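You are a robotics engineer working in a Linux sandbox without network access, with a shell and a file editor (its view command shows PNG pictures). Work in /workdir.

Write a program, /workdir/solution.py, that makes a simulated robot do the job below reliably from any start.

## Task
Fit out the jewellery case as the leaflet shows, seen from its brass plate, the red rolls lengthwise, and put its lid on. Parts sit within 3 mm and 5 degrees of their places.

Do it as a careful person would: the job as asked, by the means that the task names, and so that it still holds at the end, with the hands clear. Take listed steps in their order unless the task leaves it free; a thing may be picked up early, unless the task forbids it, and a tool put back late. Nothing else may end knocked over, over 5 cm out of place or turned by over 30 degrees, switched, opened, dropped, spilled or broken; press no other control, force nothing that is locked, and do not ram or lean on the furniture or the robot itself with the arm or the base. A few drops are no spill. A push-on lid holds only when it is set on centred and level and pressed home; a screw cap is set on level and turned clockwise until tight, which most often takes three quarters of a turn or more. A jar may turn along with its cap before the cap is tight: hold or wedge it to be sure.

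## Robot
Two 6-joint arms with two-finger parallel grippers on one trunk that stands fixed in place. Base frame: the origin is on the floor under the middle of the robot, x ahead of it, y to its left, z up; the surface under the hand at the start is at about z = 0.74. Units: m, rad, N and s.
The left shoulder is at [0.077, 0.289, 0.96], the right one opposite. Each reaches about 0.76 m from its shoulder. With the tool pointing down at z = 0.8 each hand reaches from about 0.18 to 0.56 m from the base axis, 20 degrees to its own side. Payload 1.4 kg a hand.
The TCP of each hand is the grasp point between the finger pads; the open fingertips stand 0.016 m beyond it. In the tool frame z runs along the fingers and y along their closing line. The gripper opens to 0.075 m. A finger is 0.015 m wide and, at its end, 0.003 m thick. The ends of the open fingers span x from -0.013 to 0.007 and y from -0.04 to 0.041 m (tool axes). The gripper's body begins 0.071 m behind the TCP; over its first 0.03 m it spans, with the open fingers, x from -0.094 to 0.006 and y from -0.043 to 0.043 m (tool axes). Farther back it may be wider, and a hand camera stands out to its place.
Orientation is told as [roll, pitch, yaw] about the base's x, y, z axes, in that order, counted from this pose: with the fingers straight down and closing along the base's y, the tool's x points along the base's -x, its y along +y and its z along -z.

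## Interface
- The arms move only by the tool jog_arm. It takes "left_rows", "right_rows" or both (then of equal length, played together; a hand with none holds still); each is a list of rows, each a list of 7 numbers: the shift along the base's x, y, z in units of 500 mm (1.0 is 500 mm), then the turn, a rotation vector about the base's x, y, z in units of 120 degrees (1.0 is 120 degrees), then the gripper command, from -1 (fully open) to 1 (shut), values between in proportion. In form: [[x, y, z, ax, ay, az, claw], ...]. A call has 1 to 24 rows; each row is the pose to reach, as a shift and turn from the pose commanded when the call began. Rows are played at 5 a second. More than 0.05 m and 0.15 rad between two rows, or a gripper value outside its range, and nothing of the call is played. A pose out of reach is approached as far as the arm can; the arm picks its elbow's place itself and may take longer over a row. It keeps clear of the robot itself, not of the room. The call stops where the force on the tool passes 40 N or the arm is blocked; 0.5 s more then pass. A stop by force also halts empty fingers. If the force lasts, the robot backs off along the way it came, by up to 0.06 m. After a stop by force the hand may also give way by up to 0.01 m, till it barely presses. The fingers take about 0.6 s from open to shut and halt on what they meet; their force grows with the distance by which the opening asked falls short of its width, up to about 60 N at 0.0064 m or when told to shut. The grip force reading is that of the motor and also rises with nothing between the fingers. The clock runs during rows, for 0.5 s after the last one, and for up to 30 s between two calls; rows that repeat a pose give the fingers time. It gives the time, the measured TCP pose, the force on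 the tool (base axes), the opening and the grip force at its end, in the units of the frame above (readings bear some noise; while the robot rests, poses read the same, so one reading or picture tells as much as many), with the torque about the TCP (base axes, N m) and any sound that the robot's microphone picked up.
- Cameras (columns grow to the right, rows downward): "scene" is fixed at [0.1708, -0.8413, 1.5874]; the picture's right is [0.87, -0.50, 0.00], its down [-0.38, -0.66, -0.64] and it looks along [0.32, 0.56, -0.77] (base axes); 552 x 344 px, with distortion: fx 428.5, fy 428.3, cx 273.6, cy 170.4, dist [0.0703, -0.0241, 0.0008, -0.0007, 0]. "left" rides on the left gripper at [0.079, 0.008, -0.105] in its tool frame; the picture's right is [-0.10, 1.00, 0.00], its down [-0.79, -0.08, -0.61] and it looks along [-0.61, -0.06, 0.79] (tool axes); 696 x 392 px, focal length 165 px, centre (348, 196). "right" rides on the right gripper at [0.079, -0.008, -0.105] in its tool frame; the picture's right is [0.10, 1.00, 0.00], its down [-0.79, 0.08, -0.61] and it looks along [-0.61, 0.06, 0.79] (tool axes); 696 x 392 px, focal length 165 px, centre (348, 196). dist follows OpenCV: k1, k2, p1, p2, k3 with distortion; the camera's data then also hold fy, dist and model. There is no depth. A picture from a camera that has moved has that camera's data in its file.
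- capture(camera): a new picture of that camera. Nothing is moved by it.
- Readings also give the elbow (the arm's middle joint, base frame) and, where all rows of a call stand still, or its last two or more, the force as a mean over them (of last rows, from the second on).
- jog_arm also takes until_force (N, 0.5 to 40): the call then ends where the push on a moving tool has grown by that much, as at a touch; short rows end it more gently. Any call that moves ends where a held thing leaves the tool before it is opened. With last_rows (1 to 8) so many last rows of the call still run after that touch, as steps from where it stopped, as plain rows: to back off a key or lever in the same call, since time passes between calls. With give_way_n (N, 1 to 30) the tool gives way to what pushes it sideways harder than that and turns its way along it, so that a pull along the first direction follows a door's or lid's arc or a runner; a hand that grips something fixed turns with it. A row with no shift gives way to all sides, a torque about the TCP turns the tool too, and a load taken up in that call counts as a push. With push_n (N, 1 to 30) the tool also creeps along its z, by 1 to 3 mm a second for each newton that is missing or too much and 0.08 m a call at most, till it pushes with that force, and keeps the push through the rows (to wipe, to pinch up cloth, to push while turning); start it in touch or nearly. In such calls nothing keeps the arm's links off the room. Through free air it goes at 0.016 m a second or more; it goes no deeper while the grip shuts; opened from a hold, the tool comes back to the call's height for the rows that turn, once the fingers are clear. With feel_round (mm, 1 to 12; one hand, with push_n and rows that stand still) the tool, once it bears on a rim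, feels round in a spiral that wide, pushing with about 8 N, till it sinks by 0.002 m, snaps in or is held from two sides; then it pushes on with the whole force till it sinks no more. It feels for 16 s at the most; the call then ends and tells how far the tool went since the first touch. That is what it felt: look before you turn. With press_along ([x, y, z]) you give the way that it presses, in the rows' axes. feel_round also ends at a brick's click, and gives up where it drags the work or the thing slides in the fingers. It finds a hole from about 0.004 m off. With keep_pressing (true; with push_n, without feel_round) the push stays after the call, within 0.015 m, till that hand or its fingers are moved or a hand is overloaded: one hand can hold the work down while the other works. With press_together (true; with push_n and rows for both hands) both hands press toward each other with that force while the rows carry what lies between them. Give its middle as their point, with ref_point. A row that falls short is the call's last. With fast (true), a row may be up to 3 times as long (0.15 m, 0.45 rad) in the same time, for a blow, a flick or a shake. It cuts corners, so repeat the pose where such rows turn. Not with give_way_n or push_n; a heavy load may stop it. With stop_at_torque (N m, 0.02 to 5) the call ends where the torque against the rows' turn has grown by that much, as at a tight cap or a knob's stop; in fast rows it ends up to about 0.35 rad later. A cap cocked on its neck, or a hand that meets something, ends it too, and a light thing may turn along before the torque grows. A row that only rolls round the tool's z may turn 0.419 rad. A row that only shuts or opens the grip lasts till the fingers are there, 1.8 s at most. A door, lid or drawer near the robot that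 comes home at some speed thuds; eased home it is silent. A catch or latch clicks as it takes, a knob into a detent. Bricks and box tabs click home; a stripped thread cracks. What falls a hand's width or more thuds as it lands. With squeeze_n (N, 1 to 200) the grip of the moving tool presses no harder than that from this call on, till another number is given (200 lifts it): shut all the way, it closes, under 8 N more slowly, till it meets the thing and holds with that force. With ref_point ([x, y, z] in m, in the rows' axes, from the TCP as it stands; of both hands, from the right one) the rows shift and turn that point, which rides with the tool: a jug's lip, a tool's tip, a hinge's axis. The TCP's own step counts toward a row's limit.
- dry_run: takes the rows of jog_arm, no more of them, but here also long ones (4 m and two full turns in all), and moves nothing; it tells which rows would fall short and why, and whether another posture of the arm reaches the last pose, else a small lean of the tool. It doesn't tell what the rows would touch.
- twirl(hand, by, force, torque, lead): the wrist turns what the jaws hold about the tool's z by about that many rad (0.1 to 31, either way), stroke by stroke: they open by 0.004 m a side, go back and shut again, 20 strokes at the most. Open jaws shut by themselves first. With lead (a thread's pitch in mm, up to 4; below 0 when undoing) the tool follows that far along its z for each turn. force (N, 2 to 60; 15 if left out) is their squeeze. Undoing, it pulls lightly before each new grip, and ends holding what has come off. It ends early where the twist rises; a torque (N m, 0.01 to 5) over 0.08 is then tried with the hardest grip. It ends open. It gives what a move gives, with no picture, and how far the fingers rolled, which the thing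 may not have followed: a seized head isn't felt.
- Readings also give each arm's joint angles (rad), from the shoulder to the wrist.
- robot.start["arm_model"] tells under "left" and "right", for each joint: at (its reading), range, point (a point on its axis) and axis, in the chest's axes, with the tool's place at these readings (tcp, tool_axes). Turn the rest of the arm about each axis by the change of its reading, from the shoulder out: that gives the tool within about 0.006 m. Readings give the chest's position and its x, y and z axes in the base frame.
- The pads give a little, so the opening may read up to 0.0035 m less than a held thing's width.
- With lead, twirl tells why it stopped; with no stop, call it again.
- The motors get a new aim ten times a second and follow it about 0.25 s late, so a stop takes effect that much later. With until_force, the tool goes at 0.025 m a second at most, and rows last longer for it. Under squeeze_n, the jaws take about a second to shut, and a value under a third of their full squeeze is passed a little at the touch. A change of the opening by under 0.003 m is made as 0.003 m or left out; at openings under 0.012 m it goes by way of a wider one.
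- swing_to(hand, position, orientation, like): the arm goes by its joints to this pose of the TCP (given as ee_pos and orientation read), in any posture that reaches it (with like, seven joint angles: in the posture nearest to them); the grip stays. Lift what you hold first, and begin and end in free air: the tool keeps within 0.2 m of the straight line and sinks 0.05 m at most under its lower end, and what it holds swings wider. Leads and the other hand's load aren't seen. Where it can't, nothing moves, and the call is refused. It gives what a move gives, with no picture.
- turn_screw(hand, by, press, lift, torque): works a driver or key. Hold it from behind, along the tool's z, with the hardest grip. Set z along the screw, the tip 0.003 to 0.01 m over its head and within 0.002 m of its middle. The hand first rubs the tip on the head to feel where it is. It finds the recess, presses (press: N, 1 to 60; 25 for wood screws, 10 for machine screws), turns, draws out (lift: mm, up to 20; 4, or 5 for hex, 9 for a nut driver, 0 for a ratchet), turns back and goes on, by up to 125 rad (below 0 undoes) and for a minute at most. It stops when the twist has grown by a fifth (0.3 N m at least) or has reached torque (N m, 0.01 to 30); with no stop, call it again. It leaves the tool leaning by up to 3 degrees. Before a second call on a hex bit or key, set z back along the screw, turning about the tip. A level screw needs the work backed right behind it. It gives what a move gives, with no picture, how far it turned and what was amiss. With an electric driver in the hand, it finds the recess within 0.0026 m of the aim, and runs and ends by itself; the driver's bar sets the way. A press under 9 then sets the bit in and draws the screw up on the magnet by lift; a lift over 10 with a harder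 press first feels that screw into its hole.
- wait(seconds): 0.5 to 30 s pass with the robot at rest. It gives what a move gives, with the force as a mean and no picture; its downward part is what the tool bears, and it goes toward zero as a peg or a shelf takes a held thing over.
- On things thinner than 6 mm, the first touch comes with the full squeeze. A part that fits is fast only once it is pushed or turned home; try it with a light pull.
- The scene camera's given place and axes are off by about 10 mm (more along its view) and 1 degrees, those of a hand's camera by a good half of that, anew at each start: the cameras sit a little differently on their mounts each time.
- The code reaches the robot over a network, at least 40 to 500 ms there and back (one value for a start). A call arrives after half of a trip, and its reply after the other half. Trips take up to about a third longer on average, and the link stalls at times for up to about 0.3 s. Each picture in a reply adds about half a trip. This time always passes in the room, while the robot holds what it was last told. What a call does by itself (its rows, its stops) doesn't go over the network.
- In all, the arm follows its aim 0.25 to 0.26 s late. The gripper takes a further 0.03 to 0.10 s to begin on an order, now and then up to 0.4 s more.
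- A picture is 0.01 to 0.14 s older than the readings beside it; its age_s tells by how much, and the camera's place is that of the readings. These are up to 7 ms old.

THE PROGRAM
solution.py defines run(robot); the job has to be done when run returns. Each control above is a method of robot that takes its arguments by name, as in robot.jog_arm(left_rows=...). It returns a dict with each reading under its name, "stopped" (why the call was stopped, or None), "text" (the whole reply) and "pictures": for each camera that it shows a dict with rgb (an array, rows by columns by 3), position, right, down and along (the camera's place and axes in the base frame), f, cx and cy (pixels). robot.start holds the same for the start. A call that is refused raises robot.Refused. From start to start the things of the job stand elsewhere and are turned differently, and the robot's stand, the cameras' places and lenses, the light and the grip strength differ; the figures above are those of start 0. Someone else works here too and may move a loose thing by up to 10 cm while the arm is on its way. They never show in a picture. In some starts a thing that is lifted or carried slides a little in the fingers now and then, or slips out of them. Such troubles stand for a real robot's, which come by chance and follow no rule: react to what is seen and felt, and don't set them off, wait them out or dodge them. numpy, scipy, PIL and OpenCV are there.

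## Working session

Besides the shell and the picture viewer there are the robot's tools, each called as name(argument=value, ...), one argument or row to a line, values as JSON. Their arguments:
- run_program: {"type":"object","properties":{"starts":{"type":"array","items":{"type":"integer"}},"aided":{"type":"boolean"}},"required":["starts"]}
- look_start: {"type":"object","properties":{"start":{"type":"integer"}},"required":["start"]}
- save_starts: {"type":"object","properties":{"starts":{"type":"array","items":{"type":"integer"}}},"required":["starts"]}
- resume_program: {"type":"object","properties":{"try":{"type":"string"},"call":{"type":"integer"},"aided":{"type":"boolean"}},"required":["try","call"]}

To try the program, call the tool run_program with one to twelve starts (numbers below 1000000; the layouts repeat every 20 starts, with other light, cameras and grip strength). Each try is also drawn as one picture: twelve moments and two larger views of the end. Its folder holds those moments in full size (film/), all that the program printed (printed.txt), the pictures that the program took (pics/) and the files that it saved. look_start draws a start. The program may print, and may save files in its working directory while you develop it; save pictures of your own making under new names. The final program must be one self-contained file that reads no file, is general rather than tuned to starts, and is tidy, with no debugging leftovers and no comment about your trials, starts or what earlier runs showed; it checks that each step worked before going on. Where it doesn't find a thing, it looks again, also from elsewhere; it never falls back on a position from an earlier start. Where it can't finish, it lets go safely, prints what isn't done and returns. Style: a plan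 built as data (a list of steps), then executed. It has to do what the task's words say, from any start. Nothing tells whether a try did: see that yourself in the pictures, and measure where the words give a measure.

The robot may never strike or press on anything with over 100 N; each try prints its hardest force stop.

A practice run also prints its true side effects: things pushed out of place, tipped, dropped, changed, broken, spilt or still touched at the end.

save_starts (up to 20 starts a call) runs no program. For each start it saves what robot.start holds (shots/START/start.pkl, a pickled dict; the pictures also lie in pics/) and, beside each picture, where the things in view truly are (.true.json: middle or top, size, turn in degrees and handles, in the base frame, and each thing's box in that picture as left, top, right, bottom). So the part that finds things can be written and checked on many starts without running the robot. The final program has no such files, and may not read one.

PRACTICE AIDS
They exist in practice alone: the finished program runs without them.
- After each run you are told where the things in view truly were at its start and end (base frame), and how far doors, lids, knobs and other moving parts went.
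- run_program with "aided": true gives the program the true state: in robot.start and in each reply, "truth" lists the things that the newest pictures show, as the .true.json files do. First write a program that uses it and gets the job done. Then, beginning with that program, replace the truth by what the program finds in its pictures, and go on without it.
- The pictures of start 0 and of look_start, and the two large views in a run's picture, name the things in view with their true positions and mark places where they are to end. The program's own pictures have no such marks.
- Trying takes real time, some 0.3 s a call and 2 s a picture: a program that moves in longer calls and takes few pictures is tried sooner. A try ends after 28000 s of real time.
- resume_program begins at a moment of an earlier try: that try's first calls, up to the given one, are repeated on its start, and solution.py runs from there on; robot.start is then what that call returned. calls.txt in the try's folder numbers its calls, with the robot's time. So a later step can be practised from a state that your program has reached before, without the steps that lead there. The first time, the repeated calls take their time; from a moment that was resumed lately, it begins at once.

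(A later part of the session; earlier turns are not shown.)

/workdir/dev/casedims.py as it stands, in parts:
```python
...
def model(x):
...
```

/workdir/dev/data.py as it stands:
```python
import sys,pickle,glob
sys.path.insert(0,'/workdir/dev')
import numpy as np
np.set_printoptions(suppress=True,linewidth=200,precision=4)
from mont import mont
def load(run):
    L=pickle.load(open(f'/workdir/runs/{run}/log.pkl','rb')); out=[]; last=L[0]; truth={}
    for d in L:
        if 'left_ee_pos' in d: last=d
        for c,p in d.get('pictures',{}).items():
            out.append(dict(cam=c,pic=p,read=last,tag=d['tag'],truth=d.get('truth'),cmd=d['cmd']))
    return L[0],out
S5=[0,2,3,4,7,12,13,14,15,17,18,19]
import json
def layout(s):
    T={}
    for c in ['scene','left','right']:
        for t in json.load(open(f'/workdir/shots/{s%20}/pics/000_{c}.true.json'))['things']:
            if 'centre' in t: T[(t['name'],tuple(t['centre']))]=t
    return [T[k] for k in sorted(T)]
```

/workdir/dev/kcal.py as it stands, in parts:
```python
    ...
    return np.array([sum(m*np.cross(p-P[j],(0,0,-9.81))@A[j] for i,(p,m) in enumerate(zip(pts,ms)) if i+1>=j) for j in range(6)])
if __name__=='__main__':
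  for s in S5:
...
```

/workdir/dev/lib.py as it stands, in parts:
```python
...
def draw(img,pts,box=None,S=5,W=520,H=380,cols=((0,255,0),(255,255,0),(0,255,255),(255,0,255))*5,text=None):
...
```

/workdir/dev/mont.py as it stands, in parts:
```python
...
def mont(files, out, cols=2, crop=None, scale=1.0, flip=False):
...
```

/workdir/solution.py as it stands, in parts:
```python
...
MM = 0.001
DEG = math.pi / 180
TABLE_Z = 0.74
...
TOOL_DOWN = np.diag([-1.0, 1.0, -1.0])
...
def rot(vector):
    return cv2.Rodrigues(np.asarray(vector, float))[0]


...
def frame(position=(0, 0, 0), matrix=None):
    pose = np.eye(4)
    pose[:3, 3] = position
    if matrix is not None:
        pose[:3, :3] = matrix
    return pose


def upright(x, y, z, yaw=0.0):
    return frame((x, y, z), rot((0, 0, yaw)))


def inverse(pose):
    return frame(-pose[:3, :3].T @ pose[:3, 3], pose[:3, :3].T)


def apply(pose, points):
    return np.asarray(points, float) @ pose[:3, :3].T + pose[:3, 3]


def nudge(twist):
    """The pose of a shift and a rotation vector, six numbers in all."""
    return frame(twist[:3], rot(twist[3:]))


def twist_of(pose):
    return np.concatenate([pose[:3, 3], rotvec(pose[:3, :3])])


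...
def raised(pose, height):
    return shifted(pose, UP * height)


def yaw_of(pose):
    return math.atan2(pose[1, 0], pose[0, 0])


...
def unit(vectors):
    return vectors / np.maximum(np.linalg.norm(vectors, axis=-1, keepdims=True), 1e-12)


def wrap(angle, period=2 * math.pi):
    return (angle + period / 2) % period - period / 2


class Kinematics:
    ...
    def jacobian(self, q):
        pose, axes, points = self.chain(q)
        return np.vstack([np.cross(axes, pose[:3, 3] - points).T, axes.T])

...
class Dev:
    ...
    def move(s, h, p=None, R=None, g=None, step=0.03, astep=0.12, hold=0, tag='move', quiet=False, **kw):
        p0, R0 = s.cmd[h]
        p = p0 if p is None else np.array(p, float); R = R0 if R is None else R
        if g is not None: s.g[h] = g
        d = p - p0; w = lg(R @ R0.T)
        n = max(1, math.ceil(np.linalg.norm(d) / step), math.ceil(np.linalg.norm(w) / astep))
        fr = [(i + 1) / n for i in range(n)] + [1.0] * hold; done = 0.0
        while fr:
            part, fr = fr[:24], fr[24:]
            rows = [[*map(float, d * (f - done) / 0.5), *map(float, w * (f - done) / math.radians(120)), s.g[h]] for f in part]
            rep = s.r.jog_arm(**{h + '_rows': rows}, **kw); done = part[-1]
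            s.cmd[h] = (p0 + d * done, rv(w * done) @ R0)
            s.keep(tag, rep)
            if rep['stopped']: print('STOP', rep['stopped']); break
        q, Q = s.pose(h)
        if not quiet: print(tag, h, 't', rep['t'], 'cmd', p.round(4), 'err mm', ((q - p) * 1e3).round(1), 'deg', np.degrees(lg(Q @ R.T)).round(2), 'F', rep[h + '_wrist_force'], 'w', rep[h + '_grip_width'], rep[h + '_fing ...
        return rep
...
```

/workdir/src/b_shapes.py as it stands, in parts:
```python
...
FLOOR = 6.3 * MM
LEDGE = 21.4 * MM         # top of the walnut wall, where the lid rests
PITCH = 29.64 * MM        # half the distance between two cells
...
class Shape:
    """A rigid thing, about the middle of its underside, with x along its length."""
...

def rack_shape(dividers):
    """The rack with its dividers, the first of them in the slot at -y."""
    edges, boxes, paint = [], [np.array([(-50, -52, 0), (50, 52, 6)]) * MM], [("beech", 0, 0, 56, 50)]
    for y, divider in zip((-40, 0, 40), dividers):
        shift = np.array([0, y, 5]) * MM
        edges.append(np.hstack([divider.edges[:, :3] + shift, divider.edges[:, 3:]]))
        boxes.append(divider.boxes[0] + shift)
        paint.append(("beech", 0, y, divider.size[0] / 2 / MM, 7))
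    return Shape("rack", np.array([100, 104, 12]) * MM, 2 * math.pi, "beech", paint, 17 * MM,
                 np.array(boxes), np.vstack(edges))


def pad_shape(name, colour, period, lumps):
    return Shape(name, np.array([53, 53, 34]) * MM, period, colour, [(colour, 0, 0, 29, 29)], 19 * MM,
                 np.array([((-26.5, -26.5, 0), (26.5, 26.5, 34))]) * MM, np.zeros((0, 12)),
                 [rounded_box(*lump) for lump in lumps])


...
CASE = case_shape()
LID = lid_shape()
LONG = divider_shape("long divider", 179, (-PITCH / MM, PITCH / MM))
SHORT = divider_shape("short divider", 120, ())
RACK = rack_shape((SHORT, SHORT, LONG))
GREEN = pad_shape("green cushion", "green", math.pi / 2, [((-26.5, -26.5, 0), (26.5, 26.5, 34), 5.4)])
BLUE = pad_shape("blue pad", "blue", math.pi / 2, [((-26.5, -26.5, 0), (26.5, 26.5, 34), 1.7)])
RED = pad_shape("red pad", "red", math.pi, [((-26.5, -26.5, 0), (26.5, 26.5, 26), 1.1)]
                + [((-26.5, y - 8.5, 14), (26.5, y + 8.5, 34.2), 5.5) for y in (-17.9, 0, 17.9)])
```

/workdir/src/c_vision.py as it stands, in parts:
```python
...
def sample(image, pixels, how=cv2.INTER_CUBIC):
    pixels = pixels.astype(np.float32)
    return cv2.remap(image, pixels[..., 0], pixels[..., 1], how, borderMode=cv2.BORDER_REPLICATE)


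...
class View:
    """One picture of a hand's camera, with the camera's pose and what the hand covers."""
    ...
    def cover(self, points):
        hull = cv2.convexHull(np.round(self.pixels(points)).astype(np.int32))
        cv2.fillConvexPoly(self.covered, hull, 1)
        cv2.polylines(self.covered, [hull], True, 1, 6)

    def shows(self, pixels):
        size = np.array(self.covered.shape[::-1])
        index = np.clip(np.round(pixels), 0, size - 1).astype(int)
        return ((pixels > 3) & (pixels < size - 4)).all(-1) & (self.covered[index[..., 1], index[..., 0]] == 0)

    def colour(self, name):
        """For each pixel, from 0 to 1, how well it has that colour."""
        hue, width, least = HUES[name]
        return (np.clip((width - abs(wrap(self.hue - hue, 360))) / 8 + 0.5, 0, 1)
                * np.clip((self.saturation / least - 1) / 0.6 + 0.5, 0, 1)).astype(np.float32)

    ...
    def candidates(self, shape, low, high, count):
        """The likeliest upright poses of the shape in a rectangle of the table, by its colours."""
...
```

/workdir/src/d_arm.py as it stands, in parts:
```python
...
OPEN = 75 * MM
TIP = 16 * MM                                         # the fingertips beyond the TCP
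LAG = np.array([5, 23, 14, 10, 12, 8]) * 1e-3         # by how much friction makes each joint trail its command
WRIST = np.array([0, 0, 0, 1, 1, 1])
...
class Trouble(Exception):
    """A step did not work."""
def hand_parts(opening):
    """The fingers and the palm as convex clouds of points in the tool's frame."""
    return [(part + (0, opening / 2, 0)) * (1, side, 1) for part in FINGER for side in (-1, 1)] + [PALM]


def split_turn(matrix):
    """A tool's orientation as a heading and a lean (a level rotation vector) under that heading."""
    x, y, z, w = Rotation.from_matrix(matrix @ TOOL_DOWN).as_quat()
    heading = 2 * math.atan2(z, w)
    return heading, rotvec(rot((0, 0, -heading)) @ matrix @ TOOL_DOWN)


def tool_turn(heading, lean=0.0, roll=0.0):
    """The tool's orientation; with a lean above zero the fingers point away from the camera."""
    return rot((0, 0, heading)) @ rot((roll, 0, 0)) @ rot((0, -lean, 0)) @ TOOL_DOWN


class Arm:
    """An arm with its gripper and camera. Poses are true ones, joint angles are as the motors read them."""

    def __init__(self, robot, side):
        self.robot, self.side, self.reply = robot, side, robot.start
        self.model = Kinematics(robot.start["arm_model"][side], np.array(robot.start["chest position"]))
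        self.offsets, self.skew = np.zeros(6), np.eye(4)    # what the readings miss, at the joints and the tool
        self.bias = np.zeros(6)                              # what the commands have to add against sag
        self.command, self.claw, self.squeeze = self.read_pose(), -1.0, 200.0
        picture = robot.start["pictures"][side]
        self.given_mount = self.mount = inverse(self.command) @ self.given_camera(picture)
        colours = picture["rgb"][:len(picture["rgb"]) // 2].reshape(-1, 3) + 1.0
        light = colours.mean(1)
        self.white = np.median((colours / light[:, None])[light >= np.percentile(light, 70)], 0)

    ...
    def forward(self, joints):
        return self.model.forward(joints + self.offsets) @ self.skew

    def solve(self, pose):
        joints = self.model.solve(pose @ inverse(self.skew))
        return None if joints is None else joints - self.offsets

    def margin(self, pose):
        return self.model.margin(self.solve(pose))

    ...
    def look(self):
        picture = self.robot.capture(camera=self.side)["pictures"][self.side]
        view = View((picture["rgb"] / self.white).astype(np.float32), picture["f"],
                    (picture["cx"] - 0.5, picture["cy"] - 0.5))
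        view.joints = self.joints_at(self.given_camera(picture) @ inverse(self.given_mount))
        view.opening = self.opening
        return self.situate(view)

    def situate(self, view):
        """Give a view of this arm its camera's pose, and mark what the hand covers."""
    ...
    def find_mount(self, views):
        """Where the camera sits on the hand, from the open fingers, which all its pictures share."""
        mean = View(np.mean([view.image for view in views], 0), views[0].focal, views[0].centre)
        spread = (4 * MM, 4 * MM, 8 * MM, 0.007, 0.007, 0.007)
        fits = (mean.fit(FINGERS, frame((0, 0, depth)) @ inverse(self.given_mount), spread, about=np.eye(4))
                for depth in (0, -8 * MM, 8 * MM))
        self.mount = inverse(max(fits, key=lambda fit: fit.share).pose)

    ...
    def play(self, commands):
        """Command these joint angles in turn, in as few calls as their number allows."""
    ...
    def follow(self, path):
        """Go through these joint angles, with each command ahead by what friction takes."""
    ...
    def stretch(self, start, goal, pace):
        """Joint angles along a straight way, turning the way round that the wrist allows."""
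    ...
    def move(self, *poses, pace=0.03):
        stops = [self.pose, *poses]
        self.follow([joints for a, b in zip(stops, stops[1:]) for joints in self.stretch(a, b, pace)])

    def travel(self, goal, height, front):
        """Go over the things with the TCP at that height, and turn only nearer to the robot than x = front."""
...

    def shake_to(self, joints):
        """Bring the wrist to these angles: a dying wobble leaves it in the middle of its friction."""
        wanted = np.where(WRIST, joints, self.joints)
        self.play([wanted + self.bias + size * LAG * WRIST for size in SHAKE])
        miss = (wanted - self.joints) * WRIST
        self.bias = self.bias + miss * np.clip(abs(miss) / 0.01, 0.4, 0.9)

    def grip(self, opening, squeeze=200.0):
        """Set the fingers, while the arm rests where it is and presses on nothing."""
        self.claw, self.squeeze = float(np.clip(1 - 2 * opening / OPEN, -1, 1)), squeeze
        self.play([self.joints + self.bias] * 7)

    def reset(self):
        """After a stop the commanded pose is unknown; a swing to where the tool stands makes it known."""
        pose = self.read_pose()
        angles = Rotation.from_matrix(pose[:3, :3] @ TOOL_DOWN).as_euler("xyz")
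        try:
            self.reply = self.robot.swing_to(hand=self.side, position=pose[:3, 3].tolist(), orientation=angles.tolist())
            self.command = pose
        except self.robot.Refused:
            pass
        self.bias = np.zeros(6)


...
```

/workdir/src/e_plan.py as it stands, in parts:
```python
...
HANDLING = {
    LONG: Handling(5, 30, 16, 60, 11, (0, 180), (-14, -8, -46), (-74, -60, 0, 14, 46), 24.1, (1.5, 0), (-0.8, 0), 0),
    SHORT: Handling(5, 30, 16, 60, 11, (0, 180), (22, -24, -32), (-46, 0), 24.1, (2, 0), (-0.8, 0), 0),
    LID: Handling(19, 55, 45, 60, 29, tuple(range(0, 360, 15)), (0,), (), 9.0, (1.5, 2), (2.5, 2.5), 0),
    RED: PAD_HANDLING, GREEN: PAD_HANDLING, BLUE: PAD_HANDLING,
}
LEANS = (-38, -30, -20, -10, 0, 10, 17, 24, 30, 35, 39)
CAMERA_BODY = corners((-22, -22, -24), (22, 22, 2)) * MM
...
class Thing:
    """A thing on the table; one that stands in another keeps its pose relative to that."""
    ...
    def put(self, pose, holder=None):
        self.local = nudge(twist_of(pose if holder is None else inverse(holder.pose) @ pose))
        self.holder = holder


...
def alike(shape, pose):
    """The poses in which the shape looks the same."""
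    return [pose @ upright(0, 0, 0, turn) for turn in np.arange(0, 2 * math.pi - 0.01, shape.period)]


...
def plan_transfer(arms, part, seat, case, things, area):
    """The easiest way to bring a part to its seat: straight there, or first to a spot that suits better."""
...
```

```bash
cd /workdir; sed -i 's/24, 30, 35, 39)/24, 30, 35, 39, 44)/' src/e_plan.py; python - <<'E'
s=open('src/b_shapes.py').read()
a=s.index('def rack_shape'); b=s.index('def pad_shape')
s=s[:a]+'''def rack_shape(dividers):
    """The rack as it looks with these (shape, pose) of dividers in it."""
    edges = [np.hstack([shape.edges[:, :3] + pose[:3, 3], shape.edges[:, 3:]]) for shape, pose in dividers]
    paint = [("beech", 0, 0, 56, 50)]
    paint += [("beech", *pose[:2, 3] / MM, shape.size[0] / 2 / MM, 7) for shape, pose in dividers]
    return Shape("rack", np.array([100, 104, 12]) * MM, 2 * math.pi, "beech", paint, 17 * MM,
                 np.array([((-50, -52, 0), (50, 52, 8))]) * MM, np.vstack(edges))


'''+s[b:]
s=s.replace("RACK = rack_shape((SHORT, SHORT, LONG))","RACKED = [(shape, upright(0, y * MM, 5 * MM)) for shape, y in ((SHORT, -40), (SHORT, 0), (LONG, 40))]\nRACK = rack_shape(RACKED)")
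open('src/b_shapes.py','w').write(s)
s=open('src/d_arm.py').read()
s=s.replace('''    def shake_to(self, joints):''','''    def small_move(self, grasp, goal):
        """Joint angles that give the held part the goal's place and heading, by the shoulder's lift and the wrist."""
        joints, free, hold = self.joints, [1, 3, 4, 5], inverse(grasp)
        for _ in range(3):
            tool = self.forward(joints)
            part = tool @ hold
            rates = self.model.jacobian(joints + self.offsets)
            rates = np.vstack([rates[:3] + np.cross(rates[3:].T, (part - tool)[:3, 3]).T, rates[5]])
            miss = np.append((goal - part)[:3, 3], wrap(yaw_of(goal) - yaw_of(part)))
            joints[free] += np.clip(np.linalg.lstsq(rates[:, free], miss, rcond=0.01)[0], -0.1, 0.1)
        return joints

    def shake_to(self, joints):''')
s=s.replace('''    def grip(self,''','''    def wriggle(self, path, size):
        """Go through these joint angles with the wrist wobbling, which lets a part slip along what it touches."""
        commands, last = [], self.joints
        for count, joints in enumerate(path):
            wobble = size * np.cos(count * math.pi * np.array([0, 0, 0, 1, 2 / 3, 1 / 2]))
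            commands.append(joints + self.bias + LAG * np.where(WRIST, wobble, np.tanh((joints - last) / 0.004)))
        self.play(commands + [np.where(WRIST, path[-1] + self.bias, commands[-1])])

    def grip(self,''')
open('src/d_arm.py','w').write(s)
E
cat > src/f_bench.py <<'E'


# ---------------------------------------------------------------- where the things are

WORK_AREA = np.array([(0.15, -0.76), (0.82, 0.4)])
ROUGH = np.array([8 * MM, 8 * MM, 12 * MM, 0.05, 0.05, 0.1])         # doubts: before the arms are calibrated,
FOUND = np.array([7 * MM, 7 * MM, 2 * MM, 0.01, 0.01, 0.1])          # about a thing found by its colour,
KNOWN = np.array([3 * MM, 3 * MM, 1.5 * MM, 0.008, 0.008, 0.025])    # and about one that was seen before


def is_good(fit, share=0.75):
    return fit.share >= share and fit.count >= 30


def rolls_lie_along(view, pose):
    """Whether the top of a red pad at this pose changes less along its x than across it."""
    ticks = np.linspace(-17, 17, 18) * MM
    pixels = view.pixels(apply(pose, np.stack([*np.meshgrid(ticks, ticks, indexing="ij"), np.full((18, 18), 32 * MM)], -1)))
    light = np.ma.masked_array(np.log(sample(view.image, pixels, cv2.INTER_LINEAR).sum(2) + 20), ~view.shows(pixels))
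    return bool(light.mean(1).std() < light.mean(0).std())


def search(view, shape, area, spread, others=()):
    """The sightings of the shape, standing upright in that part of the table."""
    found = []
    for _, pose in view.candidates(shape, *area, 4):
        fits = [view.fit(shape, pose @ upright(0, 0, 0, turn), spread, others)
                for turn in np.arange(0, shape.period - 0.01, math.pi / 2)]
        fits = [fit for fit in fits if is_good(fit) and (shape is not RED or rolls_lie_along(view, fit.pose))]
        found += sorted(fits, key=weight_of)[-1:]
    return found


def weight_of(fit):
    return fit.count * fit.share ** 4


def gap(a, b):
    return np.linalg.norm((a - b)[:2, 3])


def likeliest(fits, count):
    """The poses of the places where most of the sightings agree."""
    poses = []
    while fits and len(poses) < count:
        groups = [[other for other in fits if gap(fit.pose, other.pose) < 0.02] for fit in fits]
        poses.append(max(max(groups, key=lambda group: sum(map(weight_of, group))), key=weight_of).pose)
        fits = [fit for fit in fits if gap(fit.pose, poses[-1]) > 0.045]
    return poses


def brass_on_wall(view, case, side):
    """How much more brass the middle of a long wall shows than its flanks, and how many pixels tell so."""
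    grid = np.stack(np.meshgrid(np.linspace(-45, 45, 31), [side * 70.0], np.linspace(6, 16, 5), indexing="ij"), -1)[:, 0] * MM
    pixels = view.pixels(apply(case, grid))
    middle = abs(grid[:, 0, 0]) < 11 * MM
    if side * apply(inverse(case), view.camera[:3, 3])[1] < 0.09 or not view.shows(pixels[middle]).all():
        return 0.0, 0.0
    brass = sample(view.colour("brass"), pixels, cv2.INTER_LINEAR)
    area = cv2.contourArea(cv2.convexHull(pixels[middle].reshape(-1, 2).astype(np.float32)))
    return float(brass[middle].mean() - brass[abs(grid[:, 0, 0]) > 22 * MM].mean()), area


def vantage(arm, target, distance, heading, lean=0.0, roll=0.0):
    """A pose from which the hand's camera sees the target; heading counts from the arm's own direction."""
    bearing = math.atan2(*(target - arm.model.base)[1::-1])
    for outward in np.arange(0, 1.0, 0.05):
        turn = rot(outward * np.array([math.sin(bearing), -math.cos(bearing), 0])) @ tool_turn(bearing + heading, lean, roll)
        pose = frame(target - turn @ (arm.mount[:3, 3] + distance * unit(np.array([-0.22, 0, 1]))), turn)
        pose = raised(pose, max(TABLE_Z + 0.11 - pose[2, 3], 0))
        if arm.margin(pose) > 0.12:
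            return pose
    return None


class Bench:
    """The two arms, and what they know of the things on the table."""

    def __init__(self, robot):
        self.arms = self.left, self.right = [Arm(robot, "left"), Arm(robot, "right")]
        self.parked = set()
        self.things, self.case, self.rack = [], None, None
        self.area = WORK_AREA          # the part of the table that the things show to be there
        self.front = 0.42              # hands and parts turn on the robot's side of this x
        self.case_views = []

    def park(self, arm):
        if arm not in self.parked:
            outward = np.sign(arm.model.base[1])
            arm.travel(frame((0.24, outward * 0.52, TABLE_Z + 0.22), tool_turn(outward * 0.6)), TABLE_Z + 0.16, self.front)
            self.parked.add(arm)

    def go(self, arm, pose, height=TABLE_Z + 0.11):
        """Take one arm to a pose, with the other one out of its way."""
        for other in self.arms:
            if other is not arm:
                self.park(other)
        self.parked.discard(arm)
        arm.travel(pose, height, self.front)

    def look_from(self, arm, poses):
        for pose in poses:
            if pose is not None and arm.margin(pose) > 0.03:
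                self.go(arm, pose)
                yield arm.look()

    def overview(self, arm, shift=0.0):
        spots = (0.26, 0.08) if arm is self.left else (-0.1, -0.3, -0.5)
        return self.look_from(arm, [frame((0.37 + abs(shift), y + shift, TABLE_Z + 0.23), tool_turn(0, 0.15)) for y in spots])

    def calibrate(self):
        """Look at the table from above and at a large thing from several sides; return the views."""
        views = {}
        for arm, landmark in ((self.left, RACK), (self.right, CASE)):
            views[arm] = list(self.overview(arm))
            for pose in likeliest([fit for view in views[arm] for fit in search(view, landmark, WORK_AREA, ROUGH)], 1):
                angles = ((-1.1, 0.1, 0.0), (-0.3, 0.45, -0.25), (0.4, 0.45, 0.25), (1.1, 0.1, 0.0))
                views[arm] += self.look_from(arm, [vantage(arm, pose[:3, 3], 0.25, *angle) for angle in angles])
            arm.find_mount(views[arm])
        calibrate(self.arms, [(arm, view, shape, fit) for arm in self.arms for view in map(arm.situate, views[arm])
                              for shape in (CASE, LID, RACK)
                              for fit in sorted(search(view, shape, WORK_AREA, ROUGH), key=weight_of)[-1:]
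                              if is_good(fit, 0.82)])
        return [arm.situate(view) for arm in self.arms for view in views[arm]]

    def survey(self, wanted):
        """Find so many things of each shape."""
        views, sightings = self.calibrate(), {shape: [] for shape in wanted}
        for shift in (0.05, -0.05, None):
            for view, shape in itertools.product(views, wanted):
                fits = search(view, shape, WORK_AREA, FOUND)
                sightings[shape] += fits
                self.case_views += [(view, fit.pose) for fit in fits if shape is CASE]
            poses = {shape: likeliest(sightings[shape], count) for shape, count in wanted.items()}
            missing = [shape.name for shape, count in wanted.items() if len(poses[shape]) < count]
            if not missing:
                break
            if shift is None:
                raise Trouble("not found: " + ", ".join(missing))
            views = [view for arm in self.arms for view in self.overview(arm, shift)]
        self.things = [Thing(shape, pose) for shape in wanted for pose in poses[shape]]
        self.case, self.rack = (next(thing for thing in self.things if thing.shape is shape) for shape in (CASE, RACK))
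        self.things += [Thing(shape, pose, self.rack) for shape, pose in RACKED]
        places = np.array([thing.pose[:2, 3] for thing in self.things])
        self.area = np.array([places.min(0) - 0.02, (self.case.pose[0, 3] + 0.06, places[:, 1].max() + 0.03)])
        self.front = min(self.case.pose[0, 3] - 0.03, 0.45)

    def face_case(self):
        """Turn the case's frame so that its brass plate is at -y."""
        for angles in ((0.0, 0.6), (-1.0, 0.5), (1.0, 0.5), None):
            proof = 0.0
            for view, pose in self.case_views:
                if gap(pose, self.case.pose) < 0.02:
                    for side in (-1, 1):
                        brass, area = brass_on_wall(view, pose, side)
                        proof -= side * np.sign(pose[:3, 0] @ self.case.pose[:3, 0]) * (brass - 0.2) * area
            if abs(proof) > 8:
                self.case.put(self.case.pose @ upright(0, 0, 0, 0 if proof > 0 else math.pi))
                return
            if angles is None:
                raise Trouble("the brass plate was not seen")
            for view in self.look_from(self.right, [vantage(self.right, self.case.pose[:3, 3], 0.25, *angles)]):
                if self.locate(view, self.case):
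                    self.case_views.append((view, self.case.pose))

    def screens(self, thing):
        """What may hide parts of the thing."""
        return [(other.pose, other.shape.boxes) for other in self.things
                if other is not thing and gap(other.pose, thing.pose) < 0.16 and thing is not self.rack]

    def locate(self, view, thing):
        """Bring the pose of a thing that stands on the table or in the rack up to date; tell if it was seen."""
        if thing.holder is self.rack and not self.locate(view, self.rack):
            return False
        shape, others = thing.shape, self.screens(thing)
        if thing is self.rack:
            shape = rack_shape([(other.shape, other.local) for other in self.things if other.holder is thing])
        fits = [view.fit(shape, thing.pose, KNOWN, others)]
        if not is_good(fits[0], 0.8) or shape is RED and not rolls_lie_along(view, fits[0].pose):
            fits = [fit for fit in fits if is_good(fit, 0.6) and shape is not RED]
            if thing.holder is None:
                twins = [other for other in self.things if other.shape is shape and other is not thing]
                fits += [fit for fit in search(view, shape, thing.pose[:2, 3] + [[-0.13], [0.13]], FOUND, others)
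                         if all(gap(fit.pose, twin.pose) > 0.03 for twin in twins)]
        if fits:
            poses = alike(shape, max(fits, key=weight_of).pose)
            thing.put(max(poses, key=lambda pose: pose[:3, 0] @ thing.pose[:3, 0]), thing.holder)
        return bool(fits)

    def find_again(self, thing):
        """Look for a thing from several places, the nearer arm first."""
        target = thing.pose[:3, 3]
        for arm in sorted(self.arms, key=lambda arm: np.linalg.norm(arm.model.base - target)):
            poses = [vantage(arm, target, 0.3, heading) for heading in (0.0, -0.8, 0.8)]
            if any(self.locate(view, thing) for view in self.look_from(arm, poses)):
                return
        raise Trouble(f"the {thing.shape.name} is not to be found")
E
cat > src/g_job.py <<'E'


# ---------------------------------------------------------------- fitting one part

IN_HAND = np.array([1 * MM, 0.6 * MM, 1 * MM, 0.012, 0.015, 0.012])    # doubt in the tool's axes
SLID = np.array([5 * MM, 0.8 * MM, 5 * MM, 0.02, 0.1, 0.02])
CARRY = 70 * MM    # a carried part's underside over the table


class Fitting:
    """The work on one part, from wherever it lies to its seat."""

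    def __init__(self, bench, part, seat):
        self.bench, self.part, self.seat = bench, part, seat
        self.shape, self.how, self.case = part.shape, HANDLING[part.shape], bench.case
        self.arm, self.grasp = None, None

    def held_pose(self):
        return self.arm.pose @ inverse(self.grasp)

    def plan(self):
        transfer = plan_transfer(self.bench.arms, self.part, self.seat, self.case, self.bench.things, self.bench.area)
        if transfer is None:
            raise Trouble(f"no hand can bring the {self.shape.name} to its place")
        return transfer

    def approach(self):
        """Hover over the part and look at it, anew if it has been moved meanwhile."""
        for _ in range(4):
            transfer, expected = self.plan(), self.part.pose
            self.arm = transfer.arm
            self.arm.claw = -1.0
            self.bench.go(self.arm, raised(expected @ transfer.approach, 55 * MM))
            if not self.bench.locate(self.arm.look(), self.part):
                self.bench.find_again(self.part)
            elif gap(expected, self.part.pose) < 15 * MM and abs(wrap(yaw_of(expected) - yaw_of(self.part.pose))) < 0.15:
                return transfer
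        raise Trouble(f"the {self.shape.name} does not stay where it was seen")

    def take(self, transfer):
        arm, goal = self.arm, self.part.pose @ transfer.approach
        arm.claw = 1 - 2 * self.how.open_to * MM / OPEN
        arm.move(raised(goal, 24 * MM), pace=0.012)
        arm.shake_to(arm.solve(raised(goal, 24 * MM)))
        arm.move(goal, pace=0.008)
        if arm.pose[2, 3] > goal[2, 3] + 3 * MM:
            arm.move(raised(goal, -1.5 * MM))
        if gap(arm.pose, goal) > 2 * MM:
            arm.follow([arm.small_move(transfer.approach, self.part.pose)])
        arm.grip(0, self.how.squeeze)
        if not -4.5 < arm.opening / MM - self.how.width < 4:
            raise Trouble(f"the fingers shut to {arm.opening / MM:.0f} mm on the {self.shape.name}")
        slip = twist_of(inverse(arm.pose) @ goal) * (1, 0, 1, 0, 1, 0)
        self.grasp = transfer.grasp @ inverse(nudge(slip))
        arm.move(raised(arm.pose, 20 * MM), raised(self.part.pose @ self.grasp, 55 * MM), pace=0.012)
        self.check_hold(arm.look())

    def check_hold(self, view):
        """See how the part sits in the fingers."""
        guess, pinch = view.tool @ inverse(self.grasp), view.tool @ frame((0, 0, 9 * MM))
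        firm, slid = (view.fit(self.shape, guess, spread, about=pinch) for spread in (IN_HAND, SLID))
        fit = slid if slid.share > firm.share + 0.06 else firm
        if fit.share < 0.45:
            raise Trouble(f"the {self.shape.name} is not seen in the hand")
        self.grasp = nudge(twist_of(inverse(fit.pose) @ view.tool))
        self.part.put(fit.pose)

    def carry(self, pose):
        tool = pose @ self.grasp
        self.bench.go(self.arm, tool, TABLE_Z + CARRY + (tool - pose)[2, 3])

    def let_go(self):
        self.arm.grip(self.how.loosen_to * MM)
        self.grasp = None
        self.arm.move(raised(self.arm.pose, 60 * MM), pace=0.012)

    def set_down(self, spot):
        self.carry(raised(spot, 40 * MM))
        self.check_hold(self.arm.look())
        self.arm.move(raised(spot, -4 * MM) @ self.grasp, pace=0.008)
        self.part.put(upright(*self.held_pose()[:2, 3], TABLE_Z, yaw_of(self.held_pose())))
        self.let_go()

    def offset(self):
        """The held part's pose in its seat's frame."""
        return inverse(self.case.pose @ self.seat) @ self.held_pose()

    def leading_corner(self):
        """The signs of x and y of the corner that meets the case first."""
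        toward = apply(inverse(self.seat), (1 * MM, 0, 0)) if self.shape.lumps else (self.grasp @ self.arm.mount)[:3, 3]
        return np.where(toward[:2] < 0, -1.0, 1.0)

    def slanted(self, height, aside=1.0):
        """The part's pose with its leading corner so many mm over the rim."""
        corner, slant = self.leading_corner(), np.array(self.how.slant) * DEG
        lift = (self.how.entry + height) * MM + self.shape.size[:2] @ np.sin(slant) / 2
        turn = rot((-corner[1] * slant[1], corner[0] * slant[0], 0))
        return self.case.pose @ self.seat @ frame((*(corner * self.how.aside * aside * MM), lift), turn)

    def look_at_case(self):
        view = self.arm.look()
        self.check_hold(view)
        return self.bench.locate(view, self.case)

    def aim(self, within):
        for _ in range(7):
            now, goal = self.held_pose(), self.slanted(0)
            goal[2, 3] = now[2, 3]
            ends = np.outer((-0.5, 0.5), (self.shape.size[0], 0, 0))
            if np.linalg.norm((apply(now, ends) - apply(goal, ends))[:, :2], axis=1).max() < within * MM:
                return
            self.arm.shake_to(self.arm.small_move(self.grasp, goal))

    def insert(self):
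        arm = self.arm
        self.carry(self.slanted(35))
        self.look_at_case()
        arm.move(self.slanted(14) @ self.grasp, pace=0.008)
        self.aim(1.5)
        self.look_at_case()
        arm.follow([arm.small_move(self.grasp, self.slanted(height)) for height in (10, 7)])
        self.aim(0.5 if self.how.width < 10 else 0.9)
        arm.follow([arm.small_move(self.grasp, self.slanted(height)) for height in (2, -2, -6)])
        start = arm.joints
        pushed = np.where(WRIST, arm.small_move(self.grasp, self.slanted(-6, -2.5)), start)
        arm.wriggle(np.linspace(start, pushed, 6), 1.5)
        arm.wriggle([arm.small_move(self.grasp, self.slanted(height, -2.5)) for height in np.linspace(-8, -17, 6)], 1.5)
        seat = self.case.pose @ self.seat
        arm.wriggle(arm.stretch(arm.pose, raised(seat, (self.how.drop - 3) * MM) @ self.grasp, 0.002), 1.5)
        arm.look()
        self.let_go()
        arm.grip(OPEN)
        self.part.put(seat, self.case)
        view = arm.look()
        self.bench.locate(view, self.case)
        view.fit(self.shape, self.part.pose, (1 * MM, 1 * MM, 4 * MM, 0.05, 0.05, 0.02), self.bench.screens(self.part))

    def run(self):
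        for _ in range(3):
            transfer = self.approach()
            self.take(transfer)
            if transfer.spot is None:
                self.seat = transfer.seat
                return self.insert()
            self.set_down(transfer.spot)
E
cat > src/h_main.py <<'E'


# ---------------------------------------------------------------- the plan

@dataclass
class Step:
    title: str
    action: object
    arguments: tuple = ()


def fit_part(bench, shape, seat):
    """Bring the handiest loose part of this shape to a seat in the case."""
    loose = [thing for thing in bench.things if thing.shape is shape and thing.holder is not bench.case]
    Fitting(bench, min(loose, key=lambda thing: np.linalg.norm(thing.pose[:3, 3] - bench.right.model.base)), seat).run()


def make_plan():
    """The leaflet's steps; seats are in the case's frame, with the brass plate at -y."""
    seats = [("long divider", LONG, upright(0, 0, FLOOR)),
             ("left short divider", SHORT, upright(-PITCH, 0, FLOOR, 90 * DEG)),
             ("right short divider", SHORT, upright(PITCH, 0, FLOOR, 90 * DEG)),
             ("green cushion, back middle", GREEN, upright(0, PITCH, FLOOR)),
             ("red pad, back left", RED, upright(-2 * PITCH, PITCH, FLOOR)),
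             ("red pad, back right", RED, upright(2 * PITCH, PITCH, FLOOR)),
             ("blue pad, front left", BLUE, upright(-2 * PITCH, -PITCH, FLOOR)),
             ("blue pad, front right", BLUE, upright(2 * PITCH, -PITCH, FLOOR)),
             ("lid", LID, upright(0, 0, LEDGE))]
    return [Step("find the case and its parts", Bench.survey, ({CASE: 1, LID: 1, RACK: 1, RED: 2, GREEN: 1, BLUE: 2},)),
            Step("find the brass plate", Bench.face_case),
            *(Step("fit the " + title, fit_part, (shape, seat)) for title, shape, seat in seats)]


def run(robot):
    bench, plan = Bench(robot), make_plan()
    for index, step in enumerate(plan):
        try:
            step.action(bench, *step.arguments)
        except Trouble as trouble:
            print(f"Stopped: {trouble}. Not done: " + "; ".join(left.title for left in plan[index:]))
            break
        print("Done:", step.title)
E
cat > dev/hooks.py <<'E'


# ======== development hooks
import pickle as _pk, sys as _sys, time as _time, traceback as _tb
_L=dict(views=[],fits=[],cur=None,n=0,truth={}); _F=open('dev.txt','w'); _print=print
np.set_printoptions(suppress=True,precision=1,linewidth=200)
def dlog(*a): _print(*a,file=_F,flush=True)
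def print(*a):
    dlog('##',*a)
    if not str(a[0]).startswith('Done'): _print(f"[{_L['n']}]",' '.join(map(str,a))[:150])
def _f6(T): t=twist_of(T); return '[%.1f %.1f %.1f | %.1f %.1f %.1f]'%(*(t[:3]*1e3),*(t[3:]/DEG))
def _who(skip=2):
    f=_sys._getframe(skip); n=[]
    while f and len(n)<3:
        if f.f_code.co_name not in ('w','play','<genexpr>','travel','go','<lambda>'): n.append(f.f_code.co_name)
        f=f.f_back
    return '<'.join(n)
class _Rob:
    def __init__(s,r): s._r=r
    def __getattr__(s,k):
        v=getattr(s._r,k)
        if k not in ('jog_arm','capture','swing_to','wait'): return v
        def w(**kw):
            rep=v(**kw); _L['n']+=1; _L['rep']=rep
            if rep.get('stopped'): dlog('STOP',rep['stopped'])
            for l in rep.get('text','').split('\n'):
                if 'sound' in l or 'heard' in l or 'reach' in l: dlog('   TEXT',l[:200])
            return rep
        return w
def _after(cls,name):
    def deco(fn):
        old=getattr(cls,name)
        def w(self,*a,**k):
            r=old(self,*a,**k); fn(self,r,*a,**k); return r
        setattr(cls,name,w)
    return deco
@_after(Fitting,'__init__')
def _(s,r,*a): _L['cur']=s; dlog('=====',s.shape.name,'cpu %.0f'%_time.process_time())
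@_after(Fitting,'plan')
def _(s,r): dlog('plan',r.arm.side,'cost %.1f'%r.cost,'lean',split_turn(r.approach[:3,:3])[1][:2]/DEG,'head %.0f'%(split_turn(r.approach[:3,:3])[0]/DEG),'part',_f6(s.part.pose),'spot',r.spot is not None and _f6(r.spot))
@_after(Arm,'play')
def _(s,r,cmds):
    c=_L['cur']; x=_f6(frame(s.pose[:3,3],s.pose[:3,:3]@TOOL_DOWN))
    if c and c.arm is s: x='off '+_f6(c.offset()) if c.grasp is not None else 'tip %s'%(apply(inverse(c.part.pose)@s.pose,(0,0,TIP))*1e3)
    dlog(_L['n'],_who(),s.side[0],x,'F',np.round(s.reply[s.side+'_wrist_force']).astype(int),'w %.1f'%(s.opening*1e3))
@_after(Arm,'look')
def _(s,v):
    v.n=_L['n']; v.side=s.side; v.white=s.white; _L['views'].append(v); c=_L['cur']; x=''; T=_L['rep'].get('truth') or []
    v.truth=T
    for t in T:
        if 'walnut' in t['name']: _L['truth']['case']=upright(*t['centre'][:2],0.74,t['yaw']*DEG)
    if c and 'case' in _L['truth']:
        key=c.shape.name.split()[0]; ts=[t for t in T if key in t['name'].split() and 'centre' in t]
        if ts:
            ref=c.held_pose() if c.grasp is not None else c.part.pose
            t=min(ts,key=lambda t:np.linalg.norm(t['centre']-ref[:3,3])); S=_L['truth']['case']@c.seat
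            x='TRUE centre %s yaw %.0f tilt %s'%((apply(inverse(S),t['centre'])-(0,0,c.shape.size[2]/2))*1e3,wrap(t['yaw']*DEG-yaw_of(S),c.shape.period)/DEG,t.get('tilt'))
    dlog(_L['n'],'look',_who(),x)
@_after(View,'fit')
def _(s,r,shape,guess,spread,others=(),about=None):
    c=_L['cur']
    if not hasattr(s,'n'): dlog('mount',r.share,_f6(r.pose@inverse(guess))); return
    if c is None: return
    _L['fits'].append(dict(n=s.n,name=shape.name,guess=guess,spread=np.array(spread),others=list(others),about=about,pose=r.pose,share=r.share,px=s.edges(shape,r.pose,others)[1].astype(np.float32),who=_who()))
    if 'search' in _who() and r.share<0.6: return
    dlog('     fit',shape.name,'%.2f/%d'%(r.share,r.count),'d',_f6(inverse(guess)@r.pose),*(('off',_f6(inverse(c.case.pose@c.seat)@r.pose)) if shape is c.shape and gap(r.pose,c.case.pose)<.1 else ()))
@_after(Bench,'face_case')
def _(s,r):
    for a in s.arms: dlog(a.side,a.offsets*1e3,_f6(a.skew))
    for t in s.things: dlog(t.shape.name,_f6(t.pose))
    dlog('brass',[(sd*int(np.sign(p[:3,0]@s.case.pose[:3,0])),round(b,2),round(a)) for v,p in s.case_views for sd in (-1,1) for b,a in [brass_on_wall(v,p,sd)] if a])
_run=run
def run(robot):
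    try: _run(_Rob(robot))
    except Exception: dlog(_tb.format_exc()); _print(_tb.format_exc()[-500:])
    dlog('cpu',_time.process_time())
    _pk.dump(dict(fits=_L['fits'],views={v.n:dict(side=v.side,white=v.white,camera=v.camera,tool=v.tool,opening=v.opening,truth=v.truth,joints=v.joints) for v in _L['views']}),open('dev.pkl','wb'))
E
cat > dev/build.sh <<'E'
#!/bin/bash
cd /workdir; if [ "$1" = final ]; then cat src/*.py > solution.py; else cat src/*.py dev/hooks.py $1 > solution.py; fi; python -c "import solution"; wc -l solution.py
E
chmod +x dev/build.sh; dev/build.sh
```

```text
1388 solution.py
```

run_program(
  starts=[14,9],
  aided=true,
)

```text
start 14: the program ran to its end; ended at 114 s after 39 calls; force stops 0; side effects: jc long is still touched; picture: runs/008_start14/film.png
truly, at the start (base frame, m): walnut jewellery case middle [0.393, -0.219, 0.755], turned 88.0 degrees; long divider middle [0.553, 0.018, 0.757], turned -63.0 degrees; short divider middle [0.482, -0.019, 0.757], turned -63.0 degrees; short divider middle [0.518, -0.001, 0.757], turned -63.0 degrees; red ring pad middle [0.394, -0.02, 0.757], turned -93.0 degrees; red ring pad middle [0.265, -0.183, 0.757], turned 167.0 degrees; green brooch cushion middle [0.392, 0.184, 0.757], turned 60.0 degrees; blue stud pad middle [0.546, -0.337, 0.757], turned -104.0 degrees; blue stud pad middle [0.279, -0.052, 0.757], turned 126.0 degrees; glazed case lid middle [0.424, -0.499, 0.764], turned -174.0 degrees; divider rack middle [0.518, -0.001, 0.746], turned -63.0 degrees; green reel middle [0.32, 0.65, 0.75], turned -80.0 degrees; yellow carton middle [0.43, 0.63, 0.751], turned -95.0 degrees; leaflet middle [0.714, -0.215, 0.873], turned -90.0 degrees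; pink postal box right front ear middle [0.253, 0.782, 0.741], turned to -0.0 degrees (shut 90.0, open 0.0); pink postal box right side middle [0.343, 0.782, 0.741], turned to 0.0 degrees (shut 90.0, open 0.0)
truly, at the end (base frame, m): walnut jewellery case middle [0.393, -0.219, 0.755], turned 88.0 degrees; long divider middle [0.55, 0.018, 0.805], turned -63.0 degrees; short divider middle [0.48, -0.019, 0.757], turned -63.0 degrees; short divider middle [0.516, -0.001, 0.757], turned -63.0 degrees; red ring pad middle [0.394, -0.02, 0.757], turned -93.0 degrees; red ring pad middle [0.265, -0.183, 0.757], turned 167.0 degrees; green brooch cushion middle [0.392, 0.184, 0.757], turned 60.0 degrees; blue stud pad middle [0.546, -0.337, 0.757], turned -104.0 degrees; blue stud pad middle [0.279, -0.052, 0.757], turned 126.0 degrees; glazed case lid middle [0.424, -0.499, 0.764], turned -174.0 degrees; divider rack middle [0.516, -0.001, 0.746], turned -63.0 degrees; leaflet middle [0.714, -0.215, 0.873], turned -90.0 degrees
truly, parts that move: pink postal box right front ear turns from 90 (shut) to 0 (open) degrees: -0 at the start, -0 to -0 on the way, -0 at the end; pink postal box right side turns from 90 (shut) to 0 (open) degrees: 0 at the start, 0 to 0 on the way, 0 at the end; pink postal box right back ear turns from 90 (shut) to 0 (open) degrees: 0 at the start, 0 to 0 on the way, 0 at the end; pink postal box front wall turns from 90 (shut) to 0 (open) degrees: -0 at the start, -0 to -0 on the way, -0 at the end
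[39] Stopped: the long divider is not seen in the hand. Not done: fit the long divider; fit the left short divider; fit the right short divider; fit the gr

start 9: the program ran to its end; ended at 114 s after 40 calls; force stops 0; side effects: jc long is still touched; picture: runs/008_start9/film.png
truly, at the start (base frame, m): walnut jewellery case middle [0.444, -0.157, 0.755], turned -87.0 degrees; long divider middle [0.501, 0.201, 0.757], turned -85.0 degrees; short divider middle [0.421, 0.194, 0.757], turned -85.0 degrees; short divider middle [0.461, 0.197, 0.757], turned -85.0 degrees; red ring pad middle [0.348, 0.06, 0.757], turned 134.0 degrees; red ring pad middle [0.303, -0.161, 0.757], turned -13.0 degrees; green brooch cushion middle [0.435, 0.001, 0.757], turned -95.0 degrees; blue stud pad middle [0.293, -0.283, 0.757], turned -90.0 degrees; blue stud pad middle [0.343, -0.368, 0.757], turned -115.0 degrees; glazed case lid middle [0.492, -0.382, 0.764], turned -95.0 degrees; divider rack middle [0.461, 0.197, 0.746], turned -85.0 degrees; green reel middle [0.32, 0.75, 0.75], turned -80.0 degrees; yellow carton middle [0.43, 0.73, 0.751], turned -95.0 degrees; leaflet middle [0.689, -0.188, 0.873], turned -88.0 degrees
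truly, at the end (base frame, m): walnut jewellery case middle [0.444, -0.157, 0.755], turned -87.0 degrees; long divider middle [0.503, 0.201, 0.809], turned -85.0 degrees; short divider middle [0.419, 0.194, 0.757], turned -85.0 degrees; short divider middle [0.459, 0.197, 0.757], turned -85.0 degrees; red ring pad middle [0.348, 0.06, 0.757], turned 134.0 degrees; red ring pad middle [0.303, -0.161, 0.757], turned -13.0 degrees; green brooch cushion middle [0.435, 0.001, 0.757], turned -95.0 degrees; blue stud pad middle [0.293, -0.283, 0.757], turned -90.0 degrees; blue stud pad middle [0.343, -0.368, 0.757], turned -115.0 degrees; glazed case lid middle [0.492, -0.382, 0.764], turned -95.0 degrees; divider rack middle [0.459, 0.197, 0.746], turned -85.0 degrees; black bead stock jar middle [0.78, 0.55, 0.794], turned -82.0 degrees
truly, parts that move: pink postal box right front ear turns from 90 (shut) to 0 (open) degrees: -0 at the start, -0 to -0 on the way, -0 at the end; pink postal box right side turns from 90 (shut) to 0 (open) degrees: 0 at the start, 0 to 0 on the way, 0 at the end
[40] Stopped: the long divider is not seen in the hand. Not done: fit the long divider; fit the left short divider; fit the right short divider; fit the gr
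```

```bash
cd /workdir; cat runs/008_start14/dev.txt; ls runs/008_start14/pics | tail -4; tail -4 runs/008_start9/dev.txt
cat > dev/show.py <<'E'
from lib import *
from PIL import Image
SH={s.name:s for s in (CASE,LID,LONG,SHORT,RACK,RED,GREEN,BLUE)}
def rundata(run): return pickle.load(open(f'runs/{run}/dev.pkl','rb'))
def getview(run,D,n):
    k=sorted(D['views']).index(n); fs=sorted(f for f in glob.glob(f'runs/{run}/pics/*.png') if not os.path.basename(f).startswith('000')); d=D['views'][n]
    v=View((np.array(Image.open(fs[k]).convert('RGB'))/d['white']).astype(np.float32),165.4,(347.5,195.5)); v.__dict__.update(d)
    for part in hand_parts(v.opening): v.cover(apply(v.tool,part))
    return v
def rname(a): r,s=a.split('_'); return f'{int(r):03d}_start{s}'
if __name__=='__main__':
    ims=[]; box=(228,0,468,200); S=2.2; cols=3; raw=False
    for a in sys.argv[1:]:
        if a=='wide': box=(108,0,588,260); S=1.5; cols=2
        elif a=='big': S=3.2; cols=2
        elif a=='raw': raw=True
        elif '_' in a: run=rname(a); D=rundata(run)
        else:
            n=int(a); v=getview(run,D,n); F={}
            for f in D['fits']:
                if f['n']==n and f['share']>=F.get(f['name'],f)['share'] and not raw: F[f['name']]=f
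            ims.append(draw(v.image*1.25,[f['px'] for f in F.values()],box,S,text=f'{run} {n} '+' '.join(f"{k[:5]} {f['share']:.2f}" for k,f in F.items())))
    mont(ims,'v/a.png',cols=min(cols,len(ims)))
E
python dev/show.py big 8_14 31 39 8_9 40
```

```text
1 follow<move<park r [239.0 -519.6 957.3 | -0.5 0.3 -35.0] F [ 0  1 -1] w 75.2
2 follow<move<look_from l [366.2 261.0 967.6 | -0.2 -7.6 -0.5] F [-2  1 -1] w 75.2
3 look look_from<calibrate<survey 
4 follow<move<look_from l [367.8 80.0 969.8 | -0.4 -8.4 -0.5] F [-1  1 -1] w 75.2
5 look look_from<calibrate<survey 
6 follow<move<look_from l [498.6 0.9 890.3 | -1.0 -17.4 -95.3] F [-6  4 -2] w 75.2
7 look look_from<calibrate<survey 
8 follow<move<look_from l [521.1 45.9 881.0 | -24.3 -20.6 -45.5] F [-6  1 -1] w 75.2
9 look look_from<calibrate<survey 
10 follow<move<look_from l [476.6 -33.5 882.8 | 8.2 -32.3 -11.2] F [-5  6 -1] w 75.2
11 look look_from<calibrate<survey 
12 follow<move<look_from l [515.7 14.2 889.0 | -9.3 -15.7 30.9] F [-4  2 -1] w 75.2
13 look look_from<calibrate<survey 
mount 1.0 [2.6 -2.5 3.9 | 0.2 -0.1 0.2]
mount 1.0 [2.6 -2.5 11.8 | 0.2 -0.1 0.2]
mount 1.0 [2.6 -2.5 -4.1 | 0.2 -0.1 0.2]
15 follow<move<park l [239.3 518.7 957.6 | -0.4 0.6 34.4] F [ 0 -1 -1] w 75.2
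16 follow<move<look_from r [368.4 -100.8 967.7 | 0.0 -8.2 0.5] F [-3 -1 -2] w 75.2
17 look look_from<calibrate<survey 
18 follow<move<look_from r [369.3 -301.3 969.9 | -0.3 -8.3 -0.5] F [-1  0  0] w 75.2
19 look look_from<calibrate<survey 
20 follow<move<look_from r [369.6 -500.5 968.7 | -0.4 -8.5 -0.4] F [-3  1 -1] w 75.2
21 look look_from<calibrate<survey 
22 follow<move<look_from r [401.1 -219.4 883.2 | -2.6 -4.6 -48.2] F [-2  0  0] w 75.2
23 look look_from<calibrate<survey 
24 follow<move<look_from r [354.9 -171.5 872.1 | -14.5 -24.5 -0.1] F [1 0 0] w 75.2
25 look look_from<calibrate<survey 
26 follow<move<look_from r [376.8 -260.2 875.7 | 21.3 -20.0 32.9] F [-2  0 -1] w 75.2
27 look look_from<calibrate<survey 
28 follow<move<look_from r [386.4 -202.8 882.5 | 4.3 -4.7 76.6] F [-1 -1  0] w 75.2
29 look look_from<calibrate<survey 
mount 1.0 [-2.0 2.5 -8.6 | 0.2 0.0 -0.1]
mount 1.0 [-2.0 2.5 -0.6 | 0.2 0.0 -0.1]
mount 1.0 [-2.0 2.6 -16.6 | 0.2 0.0 -0.1]
## Done: find the case and its parts
left [ -6.   12.4 -21.2  71.5  16.5  -8. ] [0.9 0.1 0.1 | 0.1 -0.2 0.0]
right [ 3.4 -7.9  9.3 16.  -1.1 23.5] [0.8 -0.3 -1.6 | 0.1 -0.4 0.2]
case [386.2 -217.4 739.5 | 0.4 -0.2 88.8]
lid [417.7 -494.9 742.4 | 0.1 0.1 6.2]
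rack [507.1 5.1 740.1 | -0.0 0.3 -62.2]
red pad [385.0 -12.6 737.9 | -0.2 0.3 87.4]
red pad [254.4 -180.0 736.0 | 0.6 -0.8 166.6]
green cushion [383.1 190.9 735.4 | 0.3 -0.1 61.2]
blue pad [540.9 -333.4 737.1 | 0.3 -0.2 76.2]
blue pad [269.0 -54.2 734.2 | 0.3 -0.1 36.3]
short divider [471.7 -13.5 745.2 | -0.0 0.3 -62.2]
short divider [507.1 5.1 745.1 | -0.0 0.3 -62.2]
long divider [542.5 23.8 745.0 | -0.0 0.3 -62.2]
brass [(1, 0.0, 11), (1, 0.0, 13), (1, 0.0, 17), (1, 0.0, 14), (1, 0.0, 11), (1, 0.0, 101), (1, 0.0, 21)]
## Done: find the brass plate
===== long divider cpu 41
plan left cost 1.5 lean [  0. -17.] head 0 part [542.5 23.8 745.0 | -0.0 0.3 -62.2] spot [274.4 115.1 740.0 | 0.0 0.0 -67.5]
30 follow<move<park r [241.1 -520.8 958.3 | -0.3 -0.3 -33.6] F [-1 -1 -1] w 75.2
32 follow<move<approach l tip [-73.3  -1.8  64.6] F [0 1 0] w 75.2
33 look approach<run<fit_part TRUE centre [ 242.4 -151.6   -1.3] yaw 29 tilt 0
     fit rack 0.99/186 d [2.1 1.9 -0.2 | -0.0 -0.2 -0.0]
     fit long divider 0.99/99 d [0.2 0.0 -0.2 | -0.0 -0.1 0.0]
34 follow<move<take l tip [-73.4  -1.   34.7] F [ 1 -1  0] w 29.6
35 shake_to<take<run l tip [-72.4  -1.5  34.9] F [-2  1  0] w 29.6
36 follow<move<take l tip [-72.1  -0.7  10.8] F [ 3 -2  0] w 29.6
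37 grip<take<run l tip [-71.6  -0.6  11. ] F [0 0 0] w 4.0
38 follow<move<take l off [244.8 -151.9 46.3 | -0.0 0.7 -151.0] F [ 1  0 -1] w 4.0
39 look take<run<fit_part TRUE centre [ 242.3 -148.6   46.7] yaw 29 tilt 1
     fit long divider 0.00/0 d [0.0 0.0 0.0 | 0.0 0.0 0.0]
     fit long divider 0.00/0 d [0.0 0.0 0.0 | 0.0 0.0 0.0]
## Stopped: the long divider is not seen in the hand. Not done: fit the long divider; fit the left short divider; fit the right short divider; fit the green cushion, back middle; fit the red pad, back left; fit the red pad, back right; fit the blue pad, front left; fit the blue pad, front right; fit the lid
cpu 41.237987847
043_left.json
043_left.png
050_left.json
050_left.png
     fit long divider 0.00/0 d [0.0 0.0 0.0 | 0.0 0.0 0.0]
     fit long divider 0.00/0 d [0.0 0.0 0.0 | 0.0 0.0 0.0]
## Stopped: the long divider is not seen in the hand. Not done: fit the long divider; fit the left short divider; fit the right short divider; fit the green cushion, back middle; fit the red pad, back left; fit the red pad, back right; fit the blue pad, front left; fit the blue pad, front right; fit the lid
cpu 39.26345583Traceback (most recent call last):
  File "/workdir/dev/show.py", line 19, in <module>
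    n=int(a); v=getview(run,D,n); F={}
                ~~~~~~~^^^^^^^^^
  File "/workdir/dev/show.py", line 6, in getview
    k=sorted(D['views']).index(n); fs=sorted(f for f in glob.glob(f'runs/{run}/pics/*.png') if not os.path.basename(f).startswith('000')); d=D['views'][n]
ValueError: 31 is not in list
```

```bash
cd /workdir; ls runs/008_start14/pics | head -8; python dev/show.py 8_14 33 39 8_9 40
```

```text
000_left.json
000_left.png
000_right.json
000_right.png
000_scene.json
000_scene.png
004_left.json
004_left.png
```

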